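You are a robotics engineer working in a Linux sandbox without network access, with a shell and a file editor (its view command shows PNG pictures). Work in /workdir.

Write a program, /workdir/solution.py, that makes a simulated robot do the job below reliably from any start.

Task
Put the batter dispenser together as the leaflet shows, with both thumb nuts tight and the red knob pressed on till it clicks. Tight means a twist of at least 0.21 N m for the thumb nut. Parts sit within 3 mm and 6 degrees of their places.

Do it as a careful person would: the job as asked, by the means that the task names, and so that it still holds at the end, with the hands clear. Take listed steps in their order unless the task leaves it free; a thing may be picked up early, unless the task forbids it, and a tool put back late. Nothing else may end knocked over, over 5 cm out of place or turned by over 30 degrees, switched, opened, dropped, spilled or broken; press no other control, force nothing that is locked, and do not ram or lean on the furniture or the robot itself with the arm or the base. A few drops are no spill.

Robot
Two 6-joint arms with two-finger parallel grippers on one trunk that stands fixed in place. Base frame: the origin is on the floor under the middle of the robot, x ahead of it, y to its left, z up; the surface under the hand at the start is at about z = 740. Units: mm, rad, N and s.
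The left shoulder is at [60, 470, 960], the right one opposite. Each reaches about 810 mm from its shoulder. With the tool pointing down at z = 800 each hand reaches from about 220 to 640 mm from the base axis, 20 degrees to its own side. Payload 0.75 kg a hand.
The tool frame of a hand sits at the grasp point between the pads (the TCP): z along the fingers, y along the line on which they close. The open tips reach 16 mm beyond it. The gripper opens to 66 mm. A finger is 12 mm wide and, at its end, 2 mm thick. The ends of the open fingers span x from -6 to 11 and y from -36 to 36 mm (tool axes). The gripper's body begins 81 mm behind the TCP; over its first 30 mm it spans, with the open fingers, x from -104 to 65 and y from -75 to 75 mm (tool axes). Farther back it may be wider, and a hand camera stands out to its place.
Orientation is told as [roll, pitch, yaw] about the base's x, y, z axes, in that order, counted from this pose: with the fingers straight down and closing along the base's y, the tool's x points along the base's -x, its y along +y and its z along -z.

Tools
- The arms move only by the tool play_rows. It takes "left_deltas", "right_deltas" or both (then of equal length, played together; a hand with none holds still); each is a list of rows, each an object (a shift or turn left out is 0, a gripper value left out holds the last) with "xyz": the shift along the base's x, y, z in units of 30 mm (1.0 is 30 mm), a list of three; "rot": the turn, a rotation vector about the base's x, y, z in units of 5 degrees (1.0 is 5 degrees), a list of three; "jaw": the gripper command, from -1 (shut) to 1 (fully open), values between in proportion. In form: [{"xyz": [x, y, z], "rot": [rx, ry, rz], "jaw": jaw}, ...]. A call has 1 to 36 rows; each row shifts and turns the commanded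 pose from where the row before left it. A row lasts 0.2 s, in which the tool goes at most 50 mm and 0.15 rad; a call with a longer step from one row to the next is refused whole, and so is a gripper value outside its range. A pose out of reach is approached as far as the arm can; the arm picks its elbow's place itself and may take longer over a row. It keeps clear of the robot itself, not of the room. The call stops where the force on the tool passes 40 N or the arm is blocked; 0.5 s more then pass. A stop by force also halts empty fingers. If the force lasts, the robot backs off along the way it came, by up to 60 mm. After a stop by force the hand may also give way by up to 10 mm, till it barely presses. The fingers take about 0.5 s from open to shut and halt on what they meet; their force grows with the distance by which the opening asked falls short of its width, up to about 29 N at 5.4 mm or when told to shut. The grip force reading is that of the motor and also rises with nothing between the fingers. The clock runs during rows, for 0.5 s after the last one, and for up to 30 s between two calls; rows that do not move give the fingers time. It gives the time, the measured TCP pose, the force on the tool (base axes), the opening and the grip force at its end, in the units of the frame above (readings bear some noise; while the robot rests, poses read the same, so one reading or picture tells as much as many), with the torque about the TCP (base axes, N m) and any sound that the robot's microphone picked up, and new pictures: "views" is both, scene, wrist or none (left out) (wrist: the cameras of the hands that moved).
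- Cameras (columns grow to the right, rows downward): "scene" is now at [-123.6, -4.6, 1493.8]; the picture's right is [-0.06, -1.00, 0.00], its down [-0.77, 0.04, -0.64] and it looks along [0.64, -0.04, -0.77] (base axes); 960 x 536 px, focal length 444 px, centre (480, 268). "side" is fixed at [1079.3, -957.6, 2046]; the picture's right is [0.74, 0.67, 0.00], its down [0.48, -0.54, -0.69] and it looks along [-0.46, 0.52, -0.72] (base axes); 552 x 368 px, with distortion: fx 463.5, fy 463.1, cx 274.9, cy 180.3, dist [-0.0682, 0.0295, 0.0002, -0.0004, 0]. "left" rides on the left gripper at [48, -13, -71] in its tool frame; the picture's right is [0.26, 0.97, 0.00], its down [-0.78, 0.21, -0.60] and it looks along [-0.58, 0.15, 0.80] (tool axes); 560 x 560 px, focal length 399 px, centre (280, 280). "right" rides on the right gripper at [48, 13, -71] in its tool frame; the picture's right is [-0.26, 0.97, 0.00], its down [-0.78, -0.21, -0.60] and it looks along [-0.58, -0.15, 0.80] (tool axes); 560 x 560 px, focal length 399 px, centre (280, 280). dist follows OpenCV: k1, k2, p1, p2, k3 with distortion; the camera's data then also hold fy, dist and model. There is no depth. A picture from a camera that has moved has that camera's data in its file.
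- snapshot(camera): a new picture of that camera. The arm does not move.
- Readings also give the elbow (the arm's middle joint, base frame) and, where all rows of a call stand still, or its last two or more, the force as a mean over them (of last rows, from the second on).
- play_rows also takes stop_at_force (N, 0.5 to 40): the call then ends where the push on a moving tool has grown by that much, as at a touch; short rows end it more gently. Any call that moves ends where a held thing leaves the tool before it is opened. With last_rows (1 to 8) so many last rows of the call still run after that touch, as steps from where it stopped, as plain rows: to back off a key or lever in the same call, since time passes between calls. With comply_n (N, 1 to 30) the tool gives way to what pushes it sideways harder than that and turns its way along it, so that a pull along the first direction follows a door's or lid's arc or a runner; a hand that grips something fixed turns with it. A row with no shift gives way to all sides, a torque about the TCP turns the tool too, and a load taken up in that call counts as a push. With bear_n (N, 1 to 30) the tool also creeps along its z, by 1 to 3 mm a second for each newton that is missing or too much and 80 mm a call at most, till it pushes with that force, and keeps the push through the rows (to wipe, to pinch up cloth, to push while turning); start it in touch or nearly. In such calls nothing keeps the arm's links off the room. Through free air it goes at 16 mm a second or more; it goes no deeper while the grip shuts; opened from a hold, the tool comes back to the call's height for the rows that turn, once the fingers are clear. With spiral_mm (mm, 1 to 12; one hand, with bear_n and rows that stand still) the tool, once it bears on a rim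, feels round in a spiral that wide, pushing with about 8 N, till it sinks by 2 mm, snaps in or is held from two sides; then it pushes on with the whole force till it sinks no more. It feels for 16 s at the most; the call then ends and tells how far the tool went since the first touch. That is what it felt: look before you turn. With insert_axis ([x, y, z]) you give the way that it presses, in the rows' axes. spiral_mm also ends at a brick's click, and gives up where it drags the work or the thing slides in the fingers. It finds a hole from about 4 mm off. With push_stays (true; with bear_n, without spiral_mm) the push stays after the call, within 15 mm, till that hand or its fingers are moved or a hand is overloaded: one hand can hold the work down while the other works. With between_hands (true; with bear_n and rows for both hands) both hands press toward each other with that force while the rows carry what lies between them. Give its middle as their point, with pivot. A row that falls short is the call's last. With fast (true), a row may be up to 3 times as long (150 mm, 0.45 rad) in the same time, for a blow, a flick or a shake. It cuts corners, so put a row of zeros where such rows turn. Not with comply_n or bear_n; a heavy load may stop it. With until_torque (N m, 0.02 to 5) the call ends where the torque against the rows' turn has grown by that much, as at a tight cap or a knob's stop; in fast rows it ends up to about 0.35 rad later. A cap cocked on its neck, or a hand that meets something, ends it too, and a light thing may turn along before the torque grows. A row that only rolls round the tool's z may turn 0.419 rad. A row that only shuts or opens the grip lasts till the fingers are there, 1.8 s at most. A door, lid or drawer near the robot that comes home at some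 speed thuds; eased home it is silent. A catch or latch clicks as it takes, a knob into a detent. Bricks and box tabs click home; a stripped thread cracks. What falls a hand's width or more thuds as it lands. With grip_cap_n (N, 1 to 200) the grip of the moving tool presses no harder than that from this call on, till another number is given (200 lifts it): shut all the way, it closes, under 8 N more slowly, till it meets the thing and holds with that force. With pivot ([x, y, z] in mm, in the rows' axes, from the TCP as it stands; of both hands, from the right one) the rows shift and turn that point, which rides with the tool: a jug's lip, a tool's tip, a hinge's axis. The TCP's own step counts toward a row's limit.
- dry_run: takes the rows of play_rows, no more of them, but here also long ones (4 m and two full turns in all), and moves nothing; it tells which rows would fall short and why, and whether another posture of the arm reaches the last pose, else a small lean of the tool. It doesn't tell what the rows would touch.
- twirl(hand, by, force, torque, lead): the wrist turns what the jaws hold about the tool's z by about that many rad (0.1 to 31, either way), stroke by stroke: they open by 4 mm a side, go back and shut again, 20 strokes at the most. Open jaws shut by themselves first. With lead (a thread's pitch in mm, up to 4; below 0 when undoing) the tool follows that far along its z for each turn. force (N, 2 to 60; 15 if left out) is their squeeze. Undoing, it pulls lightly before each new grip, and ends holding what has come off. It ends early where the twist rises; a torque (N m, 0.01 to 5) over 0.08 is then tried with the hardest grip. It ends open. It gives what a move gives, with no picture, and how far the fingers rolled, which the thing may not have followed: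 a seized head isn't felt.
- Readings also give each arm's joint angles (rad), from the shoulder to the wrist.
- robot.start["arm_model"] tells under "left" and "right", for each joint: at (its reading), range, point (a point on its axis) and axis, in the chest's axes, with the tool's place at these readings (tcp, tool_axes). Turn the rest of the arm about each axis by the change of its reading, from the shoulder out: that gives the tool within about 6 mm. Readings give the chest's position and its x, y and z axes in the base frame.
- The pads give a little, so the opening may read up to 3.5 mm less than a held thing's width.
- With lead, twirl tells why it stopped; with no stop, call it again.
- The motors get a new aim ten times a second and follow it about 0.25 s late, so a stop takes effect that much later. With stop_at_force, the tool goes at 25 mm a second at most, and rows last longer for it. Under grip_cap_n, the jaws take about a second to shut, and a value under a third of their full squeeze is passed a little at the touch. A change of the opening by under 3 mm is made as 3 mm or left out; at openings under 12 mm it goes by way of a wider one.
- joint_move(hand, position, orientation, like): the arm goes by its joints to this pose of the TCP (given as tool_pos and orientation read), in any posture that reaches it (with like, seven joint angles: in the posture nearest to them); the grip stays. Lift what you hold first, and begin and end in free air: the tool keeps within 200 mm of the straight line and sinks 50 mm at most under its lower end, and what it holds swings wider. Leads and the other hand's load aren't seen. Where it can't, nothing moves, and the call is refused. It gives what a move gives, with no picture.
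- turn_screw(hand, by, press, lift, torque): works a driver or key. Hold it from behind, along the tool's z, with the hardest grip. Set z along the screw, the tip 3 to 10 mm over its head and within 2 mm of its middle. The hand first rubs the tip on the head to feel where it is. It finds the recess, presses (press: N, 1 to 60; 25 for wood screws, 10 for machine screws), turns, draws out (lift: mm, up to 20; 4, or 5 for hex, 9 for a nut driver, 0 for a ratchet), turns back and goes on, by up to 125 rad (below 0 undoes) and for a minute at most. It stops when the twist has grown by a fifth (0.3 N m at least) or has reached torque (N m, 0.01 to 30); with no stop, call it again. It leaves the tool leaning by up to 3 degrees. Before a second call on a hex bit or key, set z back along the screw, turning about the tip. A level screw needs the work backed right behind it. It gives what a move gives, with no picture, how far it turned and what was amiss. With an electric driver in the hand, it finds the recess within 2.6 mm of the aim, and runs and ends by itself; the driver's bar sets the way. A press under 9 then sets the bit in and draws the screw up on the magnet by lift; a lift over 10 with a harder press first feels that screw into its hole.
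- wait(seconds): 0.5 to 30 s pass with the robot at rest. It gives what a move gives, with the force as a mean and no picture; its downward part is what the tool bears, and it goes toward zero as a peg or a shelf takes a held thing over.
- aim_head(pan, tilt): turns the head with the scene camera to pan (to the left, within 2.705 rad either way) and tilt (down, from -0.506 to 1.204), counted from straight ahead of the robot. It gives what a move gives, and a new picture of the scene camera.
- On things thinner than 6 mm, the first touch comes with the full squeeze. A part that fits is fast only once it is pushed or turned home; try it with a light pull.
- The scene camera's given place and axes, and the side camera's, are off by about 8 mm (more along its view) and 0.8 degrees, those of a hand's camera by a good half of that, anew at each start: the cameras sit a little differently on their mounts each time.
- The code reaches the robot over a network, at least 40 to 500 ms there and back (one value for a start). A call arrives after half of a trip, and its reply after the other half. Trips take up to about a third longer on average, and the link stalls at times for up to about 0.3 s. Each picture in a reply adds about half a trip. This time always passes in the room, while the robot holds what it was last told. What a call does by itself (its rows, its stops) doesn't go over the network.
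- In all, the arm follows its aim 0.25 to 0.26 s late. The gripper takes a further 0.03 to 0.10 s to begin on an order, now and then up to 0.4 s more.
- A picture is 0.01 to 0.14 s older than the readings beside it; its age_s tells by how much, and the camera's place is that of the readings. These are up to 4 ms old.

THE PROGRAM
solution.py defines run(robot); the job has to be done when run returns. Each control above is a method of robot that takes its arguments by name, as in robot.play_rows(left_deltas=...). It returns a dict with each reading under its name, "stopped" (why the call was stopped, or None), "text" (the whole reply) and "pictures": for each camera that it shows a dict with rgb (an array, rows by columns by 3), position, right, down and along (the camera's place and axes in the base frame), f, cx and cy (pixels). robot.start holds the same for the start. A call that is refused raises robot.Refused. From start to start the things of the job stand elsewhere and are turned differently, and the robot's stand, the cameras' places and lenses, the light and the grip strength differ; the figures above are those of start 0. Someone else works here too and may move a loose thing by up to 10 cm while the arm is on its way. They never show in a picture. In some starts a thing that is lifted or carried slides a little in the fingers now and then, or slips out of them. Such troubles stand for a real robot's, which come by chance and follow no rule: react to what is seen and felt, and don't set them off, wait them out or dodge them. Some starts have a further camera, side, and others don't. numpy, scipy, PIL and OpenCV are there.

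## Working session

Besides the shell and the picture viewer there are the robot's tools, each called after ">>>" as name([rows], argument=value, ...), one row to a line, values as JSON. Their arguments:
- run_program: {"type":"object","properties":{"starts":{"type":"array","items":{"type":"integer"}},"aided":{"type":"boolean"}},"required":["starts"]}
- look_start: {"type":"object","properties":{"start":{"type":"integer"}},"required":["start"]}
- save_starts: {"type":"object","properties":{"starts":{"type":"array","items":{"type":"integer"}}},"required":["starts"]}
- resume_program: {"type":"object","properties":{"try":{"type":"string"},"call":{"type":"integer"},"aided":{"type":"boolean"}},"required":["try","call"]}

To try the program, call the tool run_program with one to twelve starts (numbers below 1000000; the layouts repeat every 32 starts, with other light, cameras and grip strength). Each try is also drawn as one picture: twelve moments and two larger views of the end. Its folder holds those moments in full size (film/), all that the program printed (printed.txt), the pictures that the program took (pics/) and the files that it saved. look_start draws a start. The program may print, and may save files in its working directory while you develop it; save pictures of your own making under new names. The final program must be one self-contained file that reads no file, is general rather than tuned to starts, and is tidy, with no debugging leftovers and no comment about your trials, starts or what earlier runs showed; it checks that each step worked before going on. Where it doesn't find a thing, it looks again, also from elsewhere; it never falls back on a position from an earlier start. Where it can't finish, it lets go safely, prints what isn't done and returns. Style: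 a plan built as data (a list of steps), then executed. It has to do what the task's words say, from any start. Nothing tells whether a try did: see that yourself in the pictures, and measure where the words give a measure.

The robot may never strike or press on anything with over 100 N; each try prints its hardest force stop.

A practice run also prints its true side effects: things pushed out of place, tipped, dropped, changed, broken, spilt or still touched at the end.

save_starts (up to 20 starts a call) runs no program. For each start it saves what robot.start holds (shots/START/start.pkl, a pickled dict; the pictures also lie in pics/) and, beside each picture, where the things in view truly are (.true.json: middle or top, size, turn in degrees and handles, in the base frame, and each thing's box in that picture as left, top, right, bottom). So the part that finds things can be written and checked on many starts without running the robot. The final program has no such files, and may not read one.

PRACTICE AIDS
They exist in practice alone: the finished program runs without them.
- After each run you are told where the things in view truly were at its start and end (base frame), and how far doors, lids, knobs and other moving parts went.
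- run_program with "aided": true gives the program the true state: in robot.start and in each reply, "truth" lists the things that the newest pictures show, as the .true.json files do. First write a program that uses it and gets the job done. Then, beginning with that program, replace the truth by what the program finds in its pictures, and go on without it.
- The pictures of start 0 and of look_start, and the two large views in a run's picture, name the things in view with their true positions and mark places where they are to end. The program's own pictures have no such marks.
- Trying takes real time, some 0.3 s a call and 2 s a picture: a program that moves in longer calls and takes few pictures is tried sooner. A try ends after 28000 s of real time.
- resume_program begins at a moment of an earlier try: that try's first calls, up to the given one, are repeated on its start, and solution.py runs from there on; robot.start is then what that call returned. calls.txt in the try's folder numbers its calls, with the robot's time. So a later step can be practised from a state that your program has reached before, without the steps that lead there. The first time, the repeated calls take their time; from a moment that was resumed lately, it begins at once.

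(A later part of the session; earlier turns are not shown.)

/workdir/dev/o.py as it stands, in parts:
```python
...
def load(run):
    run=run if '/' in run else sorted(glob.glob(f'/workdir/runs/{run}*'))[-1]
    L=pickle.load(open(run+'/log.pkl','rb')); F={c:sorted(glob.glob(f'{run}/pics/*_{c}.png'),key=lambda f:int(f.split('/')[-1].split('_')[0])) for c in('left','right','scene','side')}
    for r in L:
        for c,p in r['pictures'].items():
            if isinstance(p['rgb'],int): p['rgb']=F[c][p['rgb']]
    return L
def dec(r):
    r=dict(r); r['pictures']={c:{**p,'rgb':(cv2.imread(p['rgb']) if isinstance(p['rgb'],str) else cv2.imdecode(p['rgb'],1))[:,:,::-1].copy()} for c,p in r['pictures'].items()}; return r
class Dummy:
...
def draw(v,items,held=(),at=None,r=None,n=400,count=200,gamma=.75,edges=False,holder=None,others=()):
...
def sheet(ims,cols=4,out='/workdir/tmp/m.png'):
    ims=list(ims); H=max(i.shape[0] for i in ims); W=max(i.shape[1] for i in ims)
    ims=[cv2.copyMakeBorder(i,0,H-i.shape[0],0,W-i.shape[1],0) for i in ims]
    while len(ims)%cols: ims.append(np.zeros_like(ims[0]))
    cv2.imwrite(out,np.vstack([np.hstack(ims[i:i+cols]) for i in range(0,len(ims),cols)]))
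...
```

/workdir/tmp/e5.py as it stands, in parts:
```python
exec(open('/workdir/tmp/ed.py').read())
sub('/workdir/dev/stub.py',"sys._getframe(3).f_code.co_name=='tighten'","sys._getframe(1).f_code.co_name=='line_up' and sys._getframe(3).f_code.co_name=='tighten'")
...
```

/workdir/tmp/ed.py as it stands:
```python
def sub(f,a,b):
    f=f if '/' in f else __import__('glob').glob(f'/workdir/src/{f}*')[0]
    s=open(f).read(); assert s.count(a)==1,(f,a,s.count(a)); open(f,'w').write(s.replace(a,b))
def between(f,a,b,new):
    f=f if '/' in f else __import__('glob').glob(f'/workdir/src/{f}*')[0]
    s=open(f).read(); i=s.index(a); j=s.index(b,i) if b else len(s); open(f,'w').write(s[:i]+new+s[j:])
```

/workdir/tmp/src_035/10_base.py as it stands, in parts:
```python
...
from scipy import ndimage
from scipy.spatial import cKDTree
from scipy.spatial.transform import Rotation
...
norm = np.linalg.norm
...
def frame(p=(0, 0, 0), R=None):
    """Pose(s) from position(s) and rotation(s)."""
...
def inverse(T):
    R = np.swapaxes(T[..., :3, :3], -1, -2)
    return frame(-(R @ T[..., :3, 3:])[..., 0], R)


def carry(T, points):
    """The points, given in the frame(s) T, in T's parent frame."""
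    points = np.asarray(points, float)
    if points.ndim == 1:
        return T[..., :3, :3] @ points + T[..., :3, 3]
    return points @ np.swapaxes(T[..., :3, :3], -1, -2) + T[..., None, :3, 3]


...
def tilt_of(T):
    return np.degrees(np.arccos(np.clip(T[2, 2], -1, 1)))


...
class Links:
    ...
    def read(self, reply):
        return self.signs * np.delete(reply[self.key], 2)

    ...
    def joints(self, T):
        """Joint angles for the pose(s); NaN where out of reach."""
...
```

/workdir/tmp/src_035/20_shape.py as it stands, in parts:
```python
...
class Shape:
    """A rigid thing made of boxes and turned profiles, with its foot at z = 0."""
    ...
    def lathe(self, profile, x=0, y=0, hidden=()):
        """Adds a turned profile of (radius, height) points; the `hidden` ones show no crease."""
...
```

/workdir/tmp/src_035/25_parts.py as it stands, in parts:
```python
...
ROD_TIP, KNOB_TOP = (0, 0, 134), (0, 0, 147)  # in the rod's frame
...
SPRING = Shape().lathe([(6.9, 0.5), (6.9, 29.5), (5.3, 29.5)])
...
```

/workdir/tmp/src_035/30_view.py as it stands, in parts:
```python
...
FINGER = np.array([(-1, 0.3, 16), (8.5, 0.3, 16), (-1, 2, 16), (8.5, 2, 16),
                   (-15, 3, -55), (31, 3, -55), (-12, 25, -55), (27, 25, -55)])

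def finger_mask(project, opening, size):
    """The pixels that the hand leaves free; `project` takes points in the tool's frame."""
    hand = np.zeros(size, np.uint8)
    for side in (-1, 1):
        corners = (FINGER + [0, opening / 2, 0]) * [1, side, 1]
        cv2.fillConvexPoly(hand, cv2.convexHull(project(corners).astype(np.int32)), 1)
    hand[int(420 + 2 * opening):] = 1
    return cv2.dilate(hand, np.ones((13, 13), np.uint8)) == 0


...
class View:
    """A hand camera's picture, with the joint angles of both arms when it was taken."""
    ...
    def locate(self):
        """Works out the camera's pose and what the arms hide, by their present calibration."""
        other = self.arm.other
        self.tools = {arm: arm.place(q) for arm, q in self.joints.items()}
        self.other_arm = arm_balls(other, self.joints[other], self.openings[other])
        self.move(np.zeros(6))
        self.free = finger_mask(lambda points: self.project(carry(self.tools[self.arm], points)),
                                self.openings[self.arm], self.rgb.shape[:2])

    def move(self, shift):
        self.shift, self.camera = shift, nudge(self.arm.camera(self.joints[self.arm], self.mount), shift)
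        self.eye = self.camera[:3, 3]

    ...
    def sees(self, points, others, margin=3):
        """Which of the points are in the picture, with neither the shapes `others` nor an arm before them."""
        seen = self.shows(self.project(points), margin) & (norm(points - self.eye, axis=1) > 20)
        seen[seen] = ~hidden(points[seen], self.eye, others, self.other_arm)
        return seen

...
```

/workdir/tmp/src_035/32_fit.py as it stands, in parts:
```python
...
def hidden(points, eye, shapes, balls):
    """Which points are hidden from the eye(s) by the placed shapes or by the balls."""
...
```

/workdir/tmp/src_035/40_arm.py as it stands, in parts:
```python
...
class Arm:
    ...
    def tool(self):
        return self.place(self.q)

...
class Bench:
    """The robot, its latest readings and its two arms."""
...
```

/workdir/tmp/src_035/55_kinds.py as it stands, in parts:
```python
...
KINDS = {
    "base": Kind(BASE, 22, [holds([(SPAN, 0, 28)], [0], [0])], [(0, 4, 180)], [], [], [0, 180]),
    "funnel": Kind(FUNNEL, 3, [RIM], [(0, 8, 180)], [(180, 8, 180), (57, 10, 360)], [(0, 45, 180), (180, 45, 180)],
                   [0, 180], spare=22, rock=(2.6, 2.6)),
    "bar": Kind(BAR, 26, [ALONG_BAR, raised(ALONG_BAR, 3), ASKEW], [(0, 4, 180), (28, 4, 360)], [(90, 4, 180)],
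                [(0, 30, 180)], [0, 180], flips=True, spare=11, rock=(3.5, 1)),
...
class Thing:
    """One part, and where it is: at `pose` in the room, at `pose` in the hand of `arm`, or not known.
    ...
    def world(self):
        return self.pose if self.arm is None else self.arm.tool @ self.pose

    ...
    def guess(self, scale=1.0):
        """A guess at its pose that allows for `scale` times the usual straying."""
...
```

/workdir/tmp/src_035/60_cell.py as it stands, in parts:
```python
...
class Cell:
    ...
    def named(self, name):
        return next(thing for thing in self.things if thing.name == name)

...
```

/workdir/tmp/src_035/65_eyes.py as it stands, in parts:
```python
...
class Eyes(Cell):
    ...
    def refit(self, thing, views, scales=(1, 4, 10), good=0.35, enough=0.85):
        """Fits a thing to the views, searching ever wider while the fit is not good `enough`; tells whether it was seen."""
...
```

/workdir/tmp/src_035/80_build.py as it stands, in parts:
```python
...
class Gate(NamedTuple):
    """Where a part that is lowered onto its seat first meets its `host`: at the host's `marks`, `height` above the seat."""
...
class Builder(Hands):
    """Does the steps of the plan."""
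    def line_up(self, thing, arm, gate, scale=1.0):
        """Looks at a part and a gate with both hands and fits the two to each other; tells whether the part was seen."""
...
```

```bash
cd /workdir; cat > tmp/sp.py <<'E'
exec(open('/workdir/dev/o.py').read())
np.set_printoptions(precision=1)
name,tn,hostn,htn=sys.argv[1:5]
def shape(d): s=Shape(); vars(s).update(d); return s
for run in sorted(glob.glob('/workdir/runs/03[45]_*')):
    try: L=load(run); S,SH=pickle.load(open(run+'/states.pkl','rb'))
    except Exception: continue
    N=open(run+'/notes.txt').read().split('\n')
    for k,(line,st) in enumerate(zip(N,S)):
        if 'lined' in line and any(t[0]==name and t[3] for t in st[2]):
            i=st[0]; h=[t[3] for t in st[2] if t[0]==name and t[3]][0]
            b=Bench(Dummy(dec(L[0]))); A={a.name:a for a in b.arms}
            for a,(e,s) in zip(b.arms,st[1]): a.error,a.stand=e,s
            b.reply={**b.reply,**L[i]}
            th=[t for t in st[2] if t[0]==name and t[3]][0]; ho=[t for t in st[2] if t[0]==hostn][0]
            P=A[h].tool@th[2]; c=carry(P,KINDS[name].shape.middle); hc=carry(ho[2],KINDS[hostn].shape.middle)
            T=[t for j in range(i-8,i+1) if L[j]['control']=='snapshot' for t in L[j].get('truth',[])]
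            ts=[t for t in T if t['name']==tn]; tr=[t for t in T if t['name']==htn]
            if not ts or not tr: continue
            err=(np.array(ts[-1]['centre'])-tr[-1]['centre'])-(c-hc)
            print(run[-11:],i,h[0],'true-believed',err,'in tool',A[h].tool[:3,:3].T@err,'tilt',round(ts[-1]['tilt'],1),round(tilt_of(P),1),N[k-1].split(']')[-1])
E
python3 tmp/sp.py spring "coil spring" rod "valve rod"
```

```text
034_start37 284 r true-believed [ 0.3 -0.9 -2.7] in tool [ 1.1 -0.9  2.5] tilt 2 2.5  0.46 352
034_start37 295 r true-believed [ 0.3 -0.3 -2.7] in tool [ 1.  -0.4  2.5] tilt 1 0.2  0.52 456
034_start38 492 r true-believed [-0.9  1.7  0.2] in tool [1.2 1.5 0.3] tilt 3 5.9  0.57 411
034_start38 495 r true-believed [-0.3  1.9  1.2] in tool [ 1.2  1.8 -0.8] tilt 8 1.6  0.55 423
034_start38 506 r true-believed [-2.   0.7  0.5] in tool [2.1 0.3 0.5] tilt 2 4.9  0.63 515
034_start40 325 r true-believed [ 0.6 -0.5  3.1] in tool [ 0.8 -0.1 -3. ] tilt 3 0.5  0.44 610
034_start40 336 r true-believed [-0.3 -0.3  1.3] in tool [ 0.1  0.4 -1.3] tilt 3 1.3  0.54 316
034_start41 275 r true-believed [-0.9  0.7  1.8] in tool [-1.1  1.1 -1.5] tilt 3 0.8  0.42 509
034_start41 282 r true-believed [ 0.1 -0.5  1.2] in tool [-0.2 -0.3 -1.3] tilt 2 0.7  0.49 412
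034_start42 304 r true-believed [-0.3 -0.6  1.2] in tool [ 0.4  0.  -1.4] tilt 3 0.8  0.4 370
034_start42 314 r true-believed [ 0.  -0.3 -2. ] in tool [ 0.8 -0.2  1.8] tilt 2 0.8  0.53 472
034_start45 303 r true-believed [ 0.3  0.7 -1.3] in tool [-0.   0.3  1.5] tilt 6 0.9  0.56 426
034_start45 315 r true-believed [ 0.1 -0.3 -0.9] in tool [ 0.5 -0.3  0.8] tilt 3 3.1  0.6 619
034_start47 303 r true-believed [ 0.7 -0.3  1.7] in tool [-0.9 -0.7 -1.5] tilt 4 2.8  0.45 482
034_start47 313 r true-believed [-0.5 -0.2  1.3] in tool [-0.3  0.4 -1.4] tilt 1 3.3  0.46 396
034_start68 331 r true-believed [-1.3 -0.4 -1. ] in tool [1.4 0.8 0.2] tilt 2 2.0  0.44 365
034_start68 345 r true-believed [-0.1  0.2 -2.6] in tool [1.6 0.2 2.1] tilt 0 4.4  0.57 398
034_start78 429 l true-believed [-1.3  0.7 -3. ] in tool [ 2.3 -0.1  2.4] tilt 7 6.2  0.47 668
034_start78 435 l true-believed [ 2.2 -0.7  0.2] in tool [-2.1  0.7  0.8] tilt 2 9.8  0.53 566
034_start78 442 l true-believed [ 1.5 -1.   1.1] in tool [-2.  -0.1 -0.7] tilt 10 1.1  0.48 566
034_start78 452 l true-believed [ 0.  -0.5  1.9] in tool [-0.8 -0.4 -1.8] tilt 4 0.7  0.38 358
034_start89 312 r true-believed [-0.2  0.2  1.6] in tool [-1.   0.2 -1.2] tilt 176 4.1  0.48 458
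034_start89 315 r true-believed [-0.3  0.4  3.1] in tool [-2.3  0.3 -2.1] tilt 179 0.4  0.46 473
034_start89 328 r true-believed [ 0.3  0.5 -0.4] in tool [0.1 0.5 0.4] tilt 179 0.9  0.58 529
35_start110 379 l true-believed [ 1.2 -0.8 -1. ] in tool [-1.1  0.   1.4] tilt 4 1.6  0.64 456
35_start110 386 l true-believed [ 0.8 -1.4 -1.5] in tool [-0.9 -0.7  1.9] tilt 3 2.0  0.65 374
035_start48 267 r true-believed [-0.6 -0.1 -0.1] in tool [ 0.5  0.4 -0.1] tilt 2 2.9  0.44 442
035_start48 278 r true-believed [-0.6 -0.6 -1.1] in tool [1.2 0.  0.6] tilt 1 1.8  0.5 518
035_start49 313 r true-believed [ 0.1  0.6 -1.1] in tool [0.2 0.3 1.2] tilt 2 1.1  0.5 510
035_start49 321 r true-believed [0.3 0.3 0.1] in tool [-0.4  0.   0.2] tilt 1 0.4  0.49 428
035_start50 275 l true-believed [-3.3  0.7  2.1] in tool [ 2.2 -1.7 -2.8] tilt 4 1.1  0.54 415
035_start50 286 l true-believed [-3.7  1.2  4.1] in tool [ 2.2 -1.7 -4.9] tilt 3 0.3  0.51 599
035_start50 301 l true-believed [-6.8  4.8 11.5] in tool [  4.5  -1.2 -13.4] tilt 74 2.3  0.36 472
035_start50 314 l true-believed [-6.1  3.6  8. ] in tool [ 3.9 -1.5 -9.9] tilt 76 0.5  0.44 450
035_start50 320 l true-believed [-1.5  0.3  9.4] in tool [-2.1 -1.2 -9.2] tilt 76 16.5  0.38 483
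035_start50 355 r true-believed [ 2.8 -5.1 -7.5] in tool [-3.   5.2  7.3] tilt 172 179.4  0.48 623
035_start50 392 r true-believed [-21.4  21.3   0.2] in tool [ 20.4 -14.   17.3] tilt 149 149.2  0.7 667
035_start50 429 r true-believed [-22.8  19.3  -0.4] in tool [ 17.6  13.9 -19.7] tilt 2 1.1  0.52 507
035_start50 439 r true-believed [-21.3  18.5  -1.3] in tool [ 17.   13.6 -18. ] tilt 1 1.4  0.59 335
035_start52 351 r true-believed [-0.2 -0.8 -0.6] in tool [ 0.8 -0.6  0.2] tilt 1 1.4  0.55 359
035_start52 362 r true-believed [-0.8 -0.8 -2.5] in tool [ 2.1 -0.3  1.7] tilt 1 1.0  0.46 496
035_start53 277 l true-believed [-0.4 -0.8  1.3] in tool [ 1.4 -0.2 -0.7] tilt 1 2.0  0.58 441
035_start53 286 l true-believed [-2.1 -0.1  1.2] in tool [ 1.9  1.5 -0.4] tilt 3 5.3  0.68 606
035_start55 342 r true-believed [-0.1  0.3 -0. ] in tool [-0.1  0.3  0.1] tilt 3 0.4  0.51 384
035_start55 350 r true-believed [-1.   0.1  0.4] in tool [ 0.7  0.6 -0.5] tilt 3 0.6  0.53 309
035_start56 338 r true-believed [-0.1  0.8 -0.4] in tool [-0.4  0.6  0.6] tilt 1 1.1  0.53 519
035_start56 349 r true-believed [-0.6  1.2  0.1] in tool [-0.4  1.2  0.1] tilt 1 1.4  0.52 342
035_start59 334 r true-believed [-0.4  0.2 -1.1] in tool [0.3 0.4 1. ] tilt 3 1.1  0.59 499
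035_start59 346 r true-believed [ 1.2  0.1 -0.4] in tool [-1.  -0.6  0.5] tilt 3 2.2  0.55 293
035_start60 281 r true-believed [ 1.1 -0.2 -1.8] in tool [-0.9 -0.9  1.6] tilt 2 0.6  0.59 520
035_start60 288 r true-believed [ 1.1  0.2 -0.3] in tool [-0.9 -0.7  0.1] tilt 2 0.8  0.79 80
035_start63 276 r true-believed [-0.5  0.8 -1.3] in tool [0.9 1.  0.9] tilt 0 1.5  0.5 466
035_start63 285 r true-believed [ 0.9  1.1 -1.2] in tool [-0.1  0.7  1.7] tilt 2 0.8  0.52 393
```

```bash
cd /workdir; cat > tmp/sp2.py <<'E'
exec(open('/workdir/dev/o.py').read())
np.set_printoptions(precision=1)
name,tn,hostn,htn=sys.argv[1:5]
OUT=[]
for run in sorted(glob.glob('/workdir/runs/03[45]_*')):
    try: L=load(run); S,SH=pickle.load(open(run+'/states.pkl','rb'))
    except Exception: continue
    N=open(run+'/notes.txt').read().split('\n'); b=Bench(Dummy(dec(L[0]))); A={a.name:a for a in b.arms}; G=None
    for k,(line,st) in enumerate(zip(N,S)):
        for a,(e,s) in zip(b.arms,st[1]): a.error,a.stand=e,s
        i=st[0]
        if 'gripped '+name in line:
            h='left' if 'left_deltas' in L[i]['kw'] else 'right'; b.reply={**b.reply,**L[i-1]}
            c=[t for t in st[2] if t[0]==name]; t=min(c,key=lambda t:norm(t[2][:3,3]-A[h].tool[:3,3]))
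            G=inverse(A[h].tool)@t[2]; first=True; R=None
        if 'lined' in line and any(t[0]==name and t[3] for t in st[2]) and first:
            first=False
            b.reply={**b.reply,**L[i]}
            th=[t for t in st[2] if t[0]==name and t[3]][0]; ho=[t for t in st[2] if t[0]==hostn][0]
            hc=carry(ho[2],KINDS[hostn].shape.middle)
            T=[t for j in range(i-8,i+1) if L[j]['control']=='snapshot' for t in L[j].get('truth',[])]
            ts=[t for t in T if t['name']==tn]; tr=[t for t in T if t['name']==htn]
            if not ts or not tr: continue
            es=[A[h].tool[:3,:3].T@((np.array(ts[-1]['centre'])-tr[-1]['centre'])-(carry(A[h].tool@p,KINDS[name].shape.middle)-hc)) for p in (G,R,th[2])]
            es[0][1]=es[1][1]
            print(run[-11:],i,h[0],*es); OUT.append(es)
        if 'refit '+name in line and any(t[0]==name and t[3] for t in st[2]) and 'refit' in line and (R is None or S[k-1][0]<i and 'refit '+name in N[k-1]): R=[t for t in st[2] if t[0]==name and t[3]][0][2]
print(np.mean(OUT,0),np.std(OUT,0),sep='\n')
E
python3 tmp/sp2.py spring "coil spring" rod "valve rod"
```

```text
034_start37 284 r [ 1.8 -0.5  0.1] [ 1.9 -0.5  0.2] [ 1.1 -0.9  2.5]
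034_start38 492 r [ 0.5  1.3 -3.4] [ 1.4  1.3 -2.6] [1.2 1.5 0.3]
034_start40 325 r [ 0.4 -0.7 -3.1] [ 0.1 -0.7 -3.8] [ 0.8 -0.1 -3. ]
034_start41 275 r [-2.   1.2 -2.3] [-0.4  1.2 -2. ] [-1.1  1.1 -1.5]
034_start42 304 r [-1.5 -0.5 -2.4] [-0.5 -0.5 -2.2] [ 0.4  0.  -1.4]
034_start45 303 r [-1.8 -0.6  0.9] [-0.5 -0.6  0.4] [-0.   0.3  1.5]
034_start47 303 r [-0.2 -0.  -1. ] [ 1.5 -0.  -2.3] [-0.9 -0.7 -1.5]
034_start68 331 r [-2.1  0.9 -2.3] [ 0.3  0.9 -1.7] [1.4 0.8 0.2]
034_start78 429 l [ 1.5 -0.7 -0.3] [ 0.9 -0.7 -0.7] [ 2.3 -0.1  2.4]
034_start89 312 r [ 0.8  0.4 -3.6] [ 1.5  0.4 -4.2] [-1.   0.2 -1.2]
35_start110 379 l [-0.4  0.9 -0.4] [-0.2  0.9  0.4] [-1.1  0.   1.4]
035_start48 267 r [-1.   0.1 -0.5] [ 2.   0.1 -1.8] [ 0.5  0.4 -0.1]
035_start49 313 r [-1.9 -0.4 -0.5] [-1.8 -0.4 -0.1] [0.2 0.3 1.2]
035_start50 275 l [ 1.3 -1.9  0.4] [ 2.6 -1.9 -2.9] [ 2.2 -1.7 -2.8]
035_start50 355 r [-3.3  4.6  6.7] [-3.3  4.6  6.8] [-3.   5.2  7.3]
035_start50 429 r [ 14.5  13.7 -18. ] [ 17.1  13.7 -19.4] [ 17.6  13.9 -19.7]
035_start52 351 r [ 0.1  0.7 -0.2] [ 1.4  0.7 -1. ] [ 0.8 -0.6  0.2]
035_start53 277 l [ 1.9 -0.5 -0.8] [ 1.1 -0.5 -0.1] [ 1.4 -0.2 -0.7]
035_start55 342 r [-0.9  0.1 -0.6] [-1.3  0.1 -0.8] [-0.1  0.3  0.1]
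035_start56 338 r [-0.2  0.5 -0.8] [ 0.7  0.5 -1.5] [-0.4  0.6  0.6]
035_start59 334 r [-1.8 -1.2  1.2] [ 0.2 -1.2  2.1] [0.3 0.4 1. ]
035_start60 281 r [-0.1 -0.9  1.2] [-0.5 -0.9  1.1] [-0.9 -0.9  1.6]
035_start63 276 r [ 2.   0.6 -0.3] [ 3.2  0.6 -1.1] [0.9 1.  0.9]
[[ 0.3  0.7 -1.3]
 [ 1.2  0.7 -1.6]
 [ 1.   0.9 -0.5]]
[[3.3 3.  4.1]
 [3.7 3.  4.4]
 [3.7 3.  4.6]]
```

```bash
cd /workdir; cat > tmp/pk.py <<'E'
import glob,re,sys
for run in sorted(glob.glob(sys.argv[1])):
    out=[]; name=''; cur=None
    for l in open(run+'/notes.txt'):
        m=re.match(r'\[\d+\] gripped (\w+)',l)
        if m: name=m[1]
        m=re.match(r'\[(\d+)\] (hover|peck|scrub) \[([^\]]*)\]',l)
        if m:
            z=float(m[3].split()[2])
            if m[2]=='hover': cur=[name]; out.append(cur)
            else: cur.append(('s' if m[2]=='scrub' else '')+f'{-z:.1f}')
    print(run[-8:],' | '.join(' '.join(c) for c in out if c[0] not in('cup','nut','knob')))
E
python3 tmp/pk.py 'runs/035_*'
```

```text
start110 post 3.5 4.9 | post 3.4 10.4 | funnel 6.5 10.5 | rod 3.9 8.9 | rod 7.5 5.2 | spring 3.8 7.3 | ring 4.9 9.9 | ring 4.3 7.9
_start48 post 1.7 5.8 | post -0.0 s3.9 6.4 | funnel 5.4 9.6 | rod 3.0 8.2 | spring 5.3 7.5 | ring 5.9 10.5 | ring 3.1 7.0 | bar 6.1 8.1 | bar -0.6 s-0.7 | bar 3.3 6.3
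_start49 post -1.0 s6.0 5.8 | post -0.3 s3.6 6.8 | funnel 1.7 11.1 | rod 6.1 10.7 | spring 4.7 7.5 | ring 6.0 8.4 | ring 6.9 10.1 | bar 3.1 12.2 | bar 5.8 8.8
_start50 post 6.5 11.5 | post 2.9 8.1 | funnel -0.9 s0.9 | funnel 4.6 7.6 | rod 6.9 12.8 | spring 2.8 2.6 s3.2 | spring 4.0 4.2 | spring 2.3 5.2 | spring 5.4 7.3
_start52 post 6.5 10.9 | post 5.5 7.0 | funnel 2.5 10.1 | rod 3.8 7.4 | spring 6.1 8.7 | ring 5.9 8.3 | ring -0.4 s-0.3 | ring 0.4 s0.2 | ring 6.5 9.1 | bar 4.8 7.1 | bar 0.5 s5.7 7.7
_start53 post 3.8 8.4 | post 7.0 7.8 | funnel 4.4 8.1 | rod 6.0 9.6 | spring 4.4 9.7 | ring 7.0 8.8 | ring 5.4 9.3 | bar 7.4 8.3 | bar 4.0 7.0
_start55 post 5.8 8.4 | post 5.1 8.0 | funnel 0.6 s0.6 | funnel 0.2 s0.3 | funnel -0.0 s0.6 | funnel 4.7 8.1 | rod 7.8 12.5 | spring 4.3 9.0 | ring 4.3 7.7 | ring 4.1 10.1 | bar 4.3 8.8 | bar 5.8 8.9
_start56 post -1.9 s0.7 | post 1.3 s6.4 7.4 | post 2.7 9.0 | funnel 1.2 s0.4 | funnel 4.1 7.6 | rod 6.1 13.6 | spring 4.0 8.2 | ring 3.0 11.6 | ring 0.9 s0.3 | ring -1.5 s5.5 9.4 | bar 0.7 s6.4 7.4 | bar 4.2 7.9
_start58 post 2.9 7.9
_start59 post 6.5 6.9 | post 4.3 6.2 | funnel 6.1 10.3 | rod 8.2 9.1 | spring 6.7 11.5 | ring 5.0 8.3 | ring -0.1 s5.0 6.6 | bar 3.9 8.3 | bar 6.9 6.9
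_start60 post 5.7 6.0 | post 5.7 9.6 | funnel 5.3 3.8 s5.8 | rod 5.9 8.6 | spring 5.2 10.4 | ring 6.4 8.2 | ring 3.4 9.6 | bar 4.3 8.1 | bar 4.9 8.3
_start63 post 3.3 9.3 | post -1.4 s5.5 9.5 | funnel 5.3 9.2 | rod 7.8 10.8 | spring 3.9 9.5 | ring 3.7 9.1 | ring 2.5 8.2 | bar 7.9 9.7 | bar 2.0 7.0
```

```bash
cd /workdir; cat > tmp/sp3.py <<'E'
"""collects spring cases: own view after the grip, first line-up's views, truth"""
exec(open('/workdir/dev/o.py').read())
name,tn,hostn,htn='spring','coil spring','rod','valve rod'
C=[]
for run in sorted(glob.glob('/workdir/runs/03[45]_*')):
    try: L=load(run); S,SH=pickle.load(open(run+'/states.pkl','rb'))
    except Exception: continue
    N=open(run+'/notes.txt').read().split('\n'); b=Bench(Dummy(dec(L[0]))); A={a.name:a for a in b.arms}; G=None; first=False
    for k,(line,st) in enumerate(zip(N,S)):
        for a,(e,s) in zip(b.arms,st[1]): a.error,a.stand=e,s
        i=st[0]
        if 'gripped '+name in line:
            h='left' if 'left_deltas' in L[i]['kw'] else 'right'; b.reply={**b.reply,**L[i-1]}
            t=[t for t in st[2] if t[0]==name][0]; G=inverse(A[h].tool)@t[2]; first=True; gi=i
        if 'lined' in line and any(t[0]==name and t[3] for t in st[2]) and first:
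            first=False
            snaps=[j for j in range(gi,i+1) if L[j]['control']=='snapshot']; own=[j for j in snaps if h in L[j]['pictures']]
            lu=[j for j in snaps if j>=own[-1]]
            T=[t for j in lu for t in L[j].get('truth',[])]
            ts=[t for t in T if t['name']==tn]; tr=[t for t in T if t['name']==htn]
            if not ts or not tr or 'start50' in run and i>300: continue
            keep=lambda r:{k:v for k,v in r.items() if k not in('truth','text')}
            C.append(dict(run=run[-11:],h=h,G=G,lift=[keep(L[j]) for j in own[:-1]],views=[keep(L[j]) for j in lu],L0=keep(L[0]),arms=st[1],things=[(n,SH[s],p,a) for n,s,p,a in st[2]],rel=np.array(ts[-1]['centre'])-tr[-1]['centre'],tilt=ts[-1]['tilt']))
pickle.dump(C,open('tmp/springs.pkl','wb')); print(len(C))
E
python3 tmp/sp3.py
cat > tmp/sp4.py <<'E'
exec(open('/workdir/dev/o.py').read())
np.set_printoptions(precision=1)
def shape(d): s=Shape(); vars(s).update(d); return s
C=pickle.load(open('/workdir/tmp/springs.pkl','rb'))
def setup(c,model=None):
    b=Builder(Dummy(dec(c['L0']))); A={a.name:a for a in b.arms}
    for a,(e,s) in zip(b.arms,c['arms']): a.error,a.stand=e,s
    b.bench.reply={**b.bench.reply,**c['views'][-1]}
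    for n,k,p,a in c['things']:
        t=Thing(n); t.shape,t.pose,t.arm=shape(k),p,A.get(a); b.things.append(t)
    b.named('rod').host=b.named('base'); s=b.named('spring'); s.shape=model or SPRING
    g=s.kind.grips; e=c['G']@g; s.grip=g[np.argmin(norm(e[:,:3,3],axis=1)+30*norm(e[:,:3,:3]-np.eye(3),axis=(1,2)))]
    s.pose=c['G']; s.pose=s.guess().first
    V=lambda r:View(dec(r),A[list(r['pictures'])[0]])
    if 'V' not in c: c['V']=[V(r) for r in c['lift']],[V(r) for r in c['views']]
    for v in sum(c['V'],[]):
        v.joints={A[a.name]:q for a,q in v.joints.items()}; v.openings={A[a.name]:q for a,q in v.openings.items()}; v.arm=A[v.arm.name]; v.locate()
    return b,s,*c['V']
def err(c,b,s): return s.arm.tool[:3,:3].T@(c['rel']-(carry(s.world,SPRING.middle)-b.named('rod').centre))
def go(c,model,lift=True,scale=1.0):
    b,s,lv,views=setup(c,model); arm=s.arm
    now=b.bench.reply
    for r,v in zip(c['lift'],lv) if lift else ():
        b.bench.reply={**now,**r}; b.refit(s,[v],(1.7,4,10),enough=0.55)
    b.bench.reply=now; it=iter(views[1:]); arm.look=lambda:views[0]; b.watch=lambda *a:list(it)
    b.line_up(s,arm,Gate('rod',61.7,[ROD_TIP]),scale)
    return b,s,views,arm.tool[:3,:3]@err(c,b,s),err(c,b,s)
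if __name__=='__main__':
    ims=[]
    for c in C[10:22]:
        b,s,lv,views=setup(c); s.pose=frame(err(c,b,s))@s.pose
        for v in views[:2]: ims.append(draw(v,[],[(s.shape,s.pose)],at=s.centre,r=24,n=266,count=90,holder=s.arm))
    sheet(ims,6)
E
python3 tmp/sp4.py
```

```text
21
```

View /workdir/tmp/m.png

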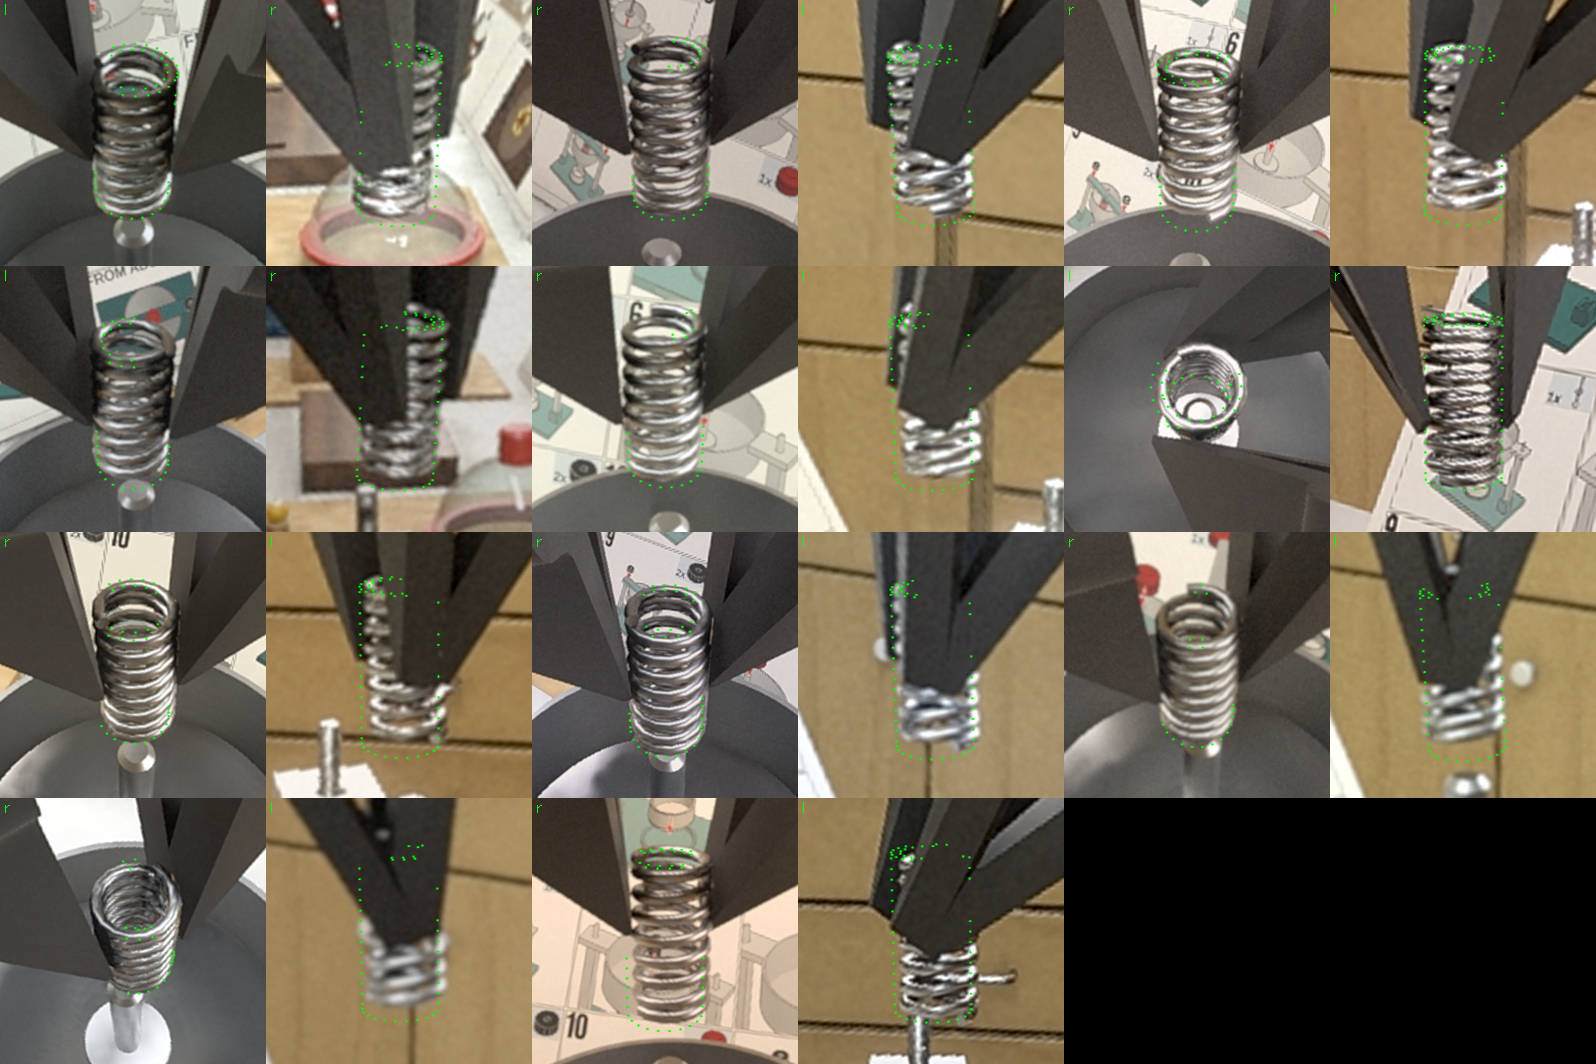

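```bash
cd /workdir; cat > tmp/e1.py <<'E'
exec(open('tmp/ed.py').read())
sub('10','from scipy.spatial import cKDTree','from scipy.spatial import ConvexHull, cKDTree')
sub('30','''def finger_mask(project, opening, size):
    """The pixels that the hand leaves free; `project` takes points in the tool's frame."""
    hand = np.zeros(size, np.uint8)
    for side in (-1, 1):
        corners = (FINGER + [0, opening / 2, 0]) * [1, side, 1]
        cv2.fillConvexPoly''','''def fingers(opening):
    """The corners of each finger in the tool's frame."""
    return [(FINGER + [0, opening / 2, 0]) * [1, side, 1] for side in (-1, 1)]


def behind(points, eye, faces):
    """Which of the points a convex body with these faces hides from `eye`."""
    at, end = points @ faces[:, :3].T + faces[:, 3], faces[:, :3] @ eye + faces[:, 3]
    share = at / (at - end + 1e-12)
    return np.where(at >= end, share, 0).max(1, initial=0) < np.where(at < end, share, 1).min(1, initial=1)


def finger_mask(project, opening, size):
    """The pixels that the hand leaves free; `project` takes points in the tool's frame."""
    hand = np.zeros(size, np.uint8)
    for corners in fingers(opening):
        cv2.fillConvexPoly''')
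sub('30','''        self.move(np.zeros(6))
''','''        self.other_fingers = [ConvexHull(carry(self.tools[other], corners)).equations for corners in fingers(self.openings[other])]
        self.move(np.zeros(6))
''')
sub('30','''        seen[seen] = ~hidden(points[seen], self.eye, others, self.other_arm)
''','''        for faces in self.other_fingers:
            seen[seen] = ~behind(points[seen], self.eye, faces)
        seen[seen] = ~hidden(points[seen], self.eye, others, self.other_arm)
''')
E
python3 tmp/e1.py
cat > tmp/sp5.py <<'E'
exec(open('/workdir/tmp/sp4.py').read().replace("__name__=='__main__'","False"))
np.set_printoptions(precision=2)
_behind=behind
def M(r,ri,z0,z1): return Shape().lathe([(r,z0),(r,z1),(ri,z1)])
for arg in sys.argv[1:]:
    hide,lift,scale,*p=eval(arg); behind=_behind if hide else lambda p,e,f:np.zeros(len(p),bool)
    E=[]
    for c in C:
        b,s,v,e,et=go(c,M(*p),lift,scale); bot=e+(carry(s.world,SPRING.middle)-s.world[:3,3]-[0,0,15])*0; E.append(np.r_[e,et,tilt_of(s.world)%180])
    E=np.array(E); xy=np.hypot(E[:,0],E[:,1]); t=np.minimum(E[:,6],180-E[:,6])
    print(arg,'xy rms %.2f max %.1f'%(np.sqrt((xy**2).mean()),xy.max()),'z %.2f +- %.2f max %.1f'%(E[:,2].mean(),E[:,2].std(),abs(E[:,2]).max()),'tool mean',E[:,3:6].mean(0),'tilt %.1f'%t.mean(),flush=True)
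E
time (python3 tmp/sp5.py 0,1,1,6.9,5.3,.5,29.5 1,1,1,6.9,5.3,.5,29.5 1,0,1,6.9,5.3,.5,29.5 1,1,1,7.2,5.3,1.5,29.5 > tmp/a.txt & python3 tmp/sp5.py 1,1,1,6.9,5.3,1.5,29.5 1,1,1,6.9,5.3,2,29 1,1,1,7.3,5.5,2,29 1,0,1,7.2,5.5,2,29 > tmp/b.txt; wait); cat tmp/a.txt tmp/b.txt
```

```text
0,1,1,6.9,5.3,.5,29.5 xy rms 1.17 max 3.4 z -0.33 +- 1.46 max 2.7 tool mean [ 0.3  -0.14  0.3 ] tilt 2.0
1,1,1,6.9,5.3,.5,29.5 xy rms 1.19 max 3.4 z -0.36 +- 1.28 max 2.6 tool mean [ 0.3  -0.18  0.29] tilt 2.1
1,0,1,6.9,5.3,.5,29.5 xy rms 0.95 max 1.6 z -0.37 +- 1.26 max 2.6 tool mean [ 0.05 -0.04  0.43] tilt 2.5
1,1,1,7.2,5.3,1.5,29.5 xy rms 1.36 max 3.2 z 0.04 +- 1.07 max 2.7 tool mean [ 0.37 -0.26 -0.13] tilt 1.6
1,1,1,6.9,5.3,1.5,29.5 xy rms 0.89 max 1.4 z -0.16 +- 0.78 max 1.6 tool mean [-0.   -0.13  0.2 ] tilt 2.1
1,1,1,6.9,5.3,2,29 xy rms 0.91 max 1.8 z -0.17 +- 0.80 max 1.7 tool mean [-0.04 -0.04  0.22] tilt 2.6
1,1,1,7.3,5.5,2,29 xy rms 1.21 max 3.2 z -0.12 +- 1.01 max 2.1 tool mean [ 0.27 -0.25  0.12] tilt 2.4
1,0,1,7.2,5.5,2,29 xy rms 0.92 max 1.5 z -0.26 +- 0.77 max 1.6 tool mean [ 0.07 -0.16  0.31] tilt 2.6
real	3m33.683s
user	6m30.341s
sys	0m28.434s
```

```bash
cd /workdir; sed -i 's/b.refit(s,\[v\],(1.7,4,10),enough=0.55)/b.refit(s,[v],(lift,4,10),enough=0.55)/' tmp/sp4.py; sed -i 's/^def M.*/def M(r,ri,z0,z1): return Shape().lathe([(r,30-z1),(r,z1),(ri,z1)],hidden=(0,)).circle(0,0,z0,r)/' tmp/sp5.py
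time (python3 tmp/sp5.py 1,1.7,1,6.9,5.3,1.7,29.5 1,1,1,6.9,5.3,1.7,29.5 1,1,1,7.2,5.5,2,29 > tmp/a.txt & python3 tmp/sp5.py 1,1.7,1,6.9,5.3,2,29 1,1,1,6.9,5.3,2,29 1,1,1,6.7,5.3,2,29 > tmp/b.txt; wait); cat tmp/a.txt tmp/b.txt
```

```text
1,1.7,1,6.9,5.3,1.7,29.5 xy rms 0.89 max 1.3 z -0.13 +- 0.80 max 1.5 tool mean [ 0.03 -0.04  0.18] tilt 2.0
1,1,1,6.9,5.3,1.7,29.5 xy rms 0.91 max 1.6 z -0.13 +- 0.79 max 1.7 tool mean [-0.04 -0.04  0.19] tilt 2.4
1,1,1,7.2,5.5,2,29 xy rms 1.08 max 3.1 z -0.10 +- 1.02 max 2.2 tool mean [ 0.16 -0.22  0.13] tilt 2.5
1,1.7,1,6.9,5.3,2,29 xy rms 1.18 max 3.6 z 0.01 +- 0.91 max 2.0 tool mean [ 0.11 -0.14 -0.01] tilt 2.8
1,1,1,6.9,5.3,2,29 xy rms 0.91 max 1.8 z -0.09 +- 0.82 max 1.7 tool mean [-0.05 -0.04  0.14] tilt 2.8
1,1,1,6.7,5.3,2,29 xy rms 0.94 max 1.8 z -0.06 +- 0.84 max 1.7 tool mean [-0.02 -0.02  0.09] tilt 2.8
real	2m54.789s
user	5m14.043s
sys	0m28.064s
```

```bash
cd /workdir; grep -n "" runs/035_start110/notes.txt | sed -n '/\[32[0-9]\]/,/\[33[0-2]\] TROUBLE/p' | cut -c1-150 | tail -25; echo ....; tail -32 runs/035_start110/notes.txt | cut -c1-150
```

```text
222:[320] peck [ 1.27 -0.38 -8.95  0.1  -0.08  0.04] [11.9 15.1  2.8]
223:[327]    agree right [-0.35 -0.21 -0.36] 0.59 28
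224:[327]    agree left [0.   0.07 0.56] 0.69 109
225:[327] refit base 1.0 [ 0.01  0.01 -0.01 -0.01 -0.01  0.06] 0.7 137
226:[327] refit rod 1.7 [ 0.12 -0.34 -1.49 -0.17  1.05  0.26] 0.67 201
227:[327]   lined [-0.33  0.05 -0.02 -0.03 -0.06  0.05] [ 0.7  -0.29  0.05 -0.22  0.15  0.29]
228:[327] sits rod True [-1.53  2.47 11.51  0.88  0.7  -0.37]
229:[331] TROUBLE the rod did not reach its seat
....
[418] refit spring 2.0 [ 0.    0.14 -0.12 -1.08  0.41  0.  ] 0.68 611
[418] refit ring 1.0 [ 0.28  0.7  -0.14 -0.3  -0.35  0.09] 0.75 361
[418]   lined [-0.07  0.   -0.09  0.15 -0.12 -0.  ] [-0.02  0.71  0.08 -0.28  0.08  0.1 ]
[422] hover [-0.48 -0.45  3.24 -0.03 -0.05 -0.05]
[423] peck [-0.41  1.02 -4.28 -0.08  0.34  0.05] [-8.2  7.9 -2.4]
[424] peck [-0.92  0.53 -7.94 -0.04  0.24  0.07] [ 1.6 -0.5  0.5]
[427]    agree left [ 0.02 -0.   -0.11] 0.61 33
[427]    agree right [-0.12  0.35 -0.21] 0.62 85
[427] refit base 1.0 [ 0.01  0.05 -0.    0.01  0.   -0.04] 0.66 118
[427] refit rod 1.0 [ 0.12  0.28  0.03  0.24 -0.12 -0.  ] 0.66 245
[427] refit ring 1.7 [ 0.07  0.49  0.49 -0.17 -0.1   0.06] 0.74 293
[427]   lined [-0.09 -0.03  0.1  -0.09 -0.05  0.  ] [ 0.07  0.41 -0.08 -0.03  0.15  0.01]
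[427] sits ring True [-0.54 -0.64  4.94 -0.21  0.18 -0.05]
[431]    agree left [ 0.23 -0.05 -0.35] 0.74 110
[431]    agree right [-0.24  0.45 -0.17] 0.66 96
[431] refit base 1.0 [-0.    0.04  0.01  0.01  0.01  0.08] 0.73 206
[431] refit rod 1.0 [ 0.31  0.26 -0.03  0.28 -0.01  0.  ] 0.69 245
[431] refit ring 3.4 [-0.78 -0.4  -1.01  0.08 -1.29  0.  ] 0.83 412
[431]   lined [ 0.08 -0.    0.18 -0.05 -0.08  0.  ] [-0.1  -0.    0.19 -0.08 -0.06 -0.  ]
[431] sits ring True [-1.09 -0.15 -0.48 -0.02 -1.35 -0.08]
[431] DONE put the red ring on the rod
[431] carry bar left 8.16 [-16.     3.58  16.5 ] 16.0
[435] refit bar 2.0 [ 0.31 -0.15  0.05 -0.06 -0.51 -0.02] 0.81 234
[438] gripped bar 26.0 [-1.13 -0.36  0.64 -0.25  0.13 -0.13]
[440] refit bar 1.7 [-0.32  0.79  0.44  0.26 -0.28 -0.44] 0.87 206
[448]    agree left [-0.48  0.02  0.1 ] 0.65 37
[448]    agree right [-0.43  0.46 -0.33] 0.65 97
[448]    agree right [-1.11 -0.25 -0.46] 0.62 114
[448] refit base 1.0 [-0.06 -0.01  0.02  0.    0.01 -0.01] 0.69 245
[448] refit rod 1.0 [-0.   -0.11 -0.06 -0.17  0.06  0.  ] 0.65 169
[448] refit bar 4.0 [-1.04  3.69  1.94 13.4   2.39  0.03] 0.7 706
[448]   lined [ 0.23 -0.3   0.24  0.03  0.18 -0.  ] [-0.45  2.41 -0.03 12.93 -0.08 -0.71]
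```

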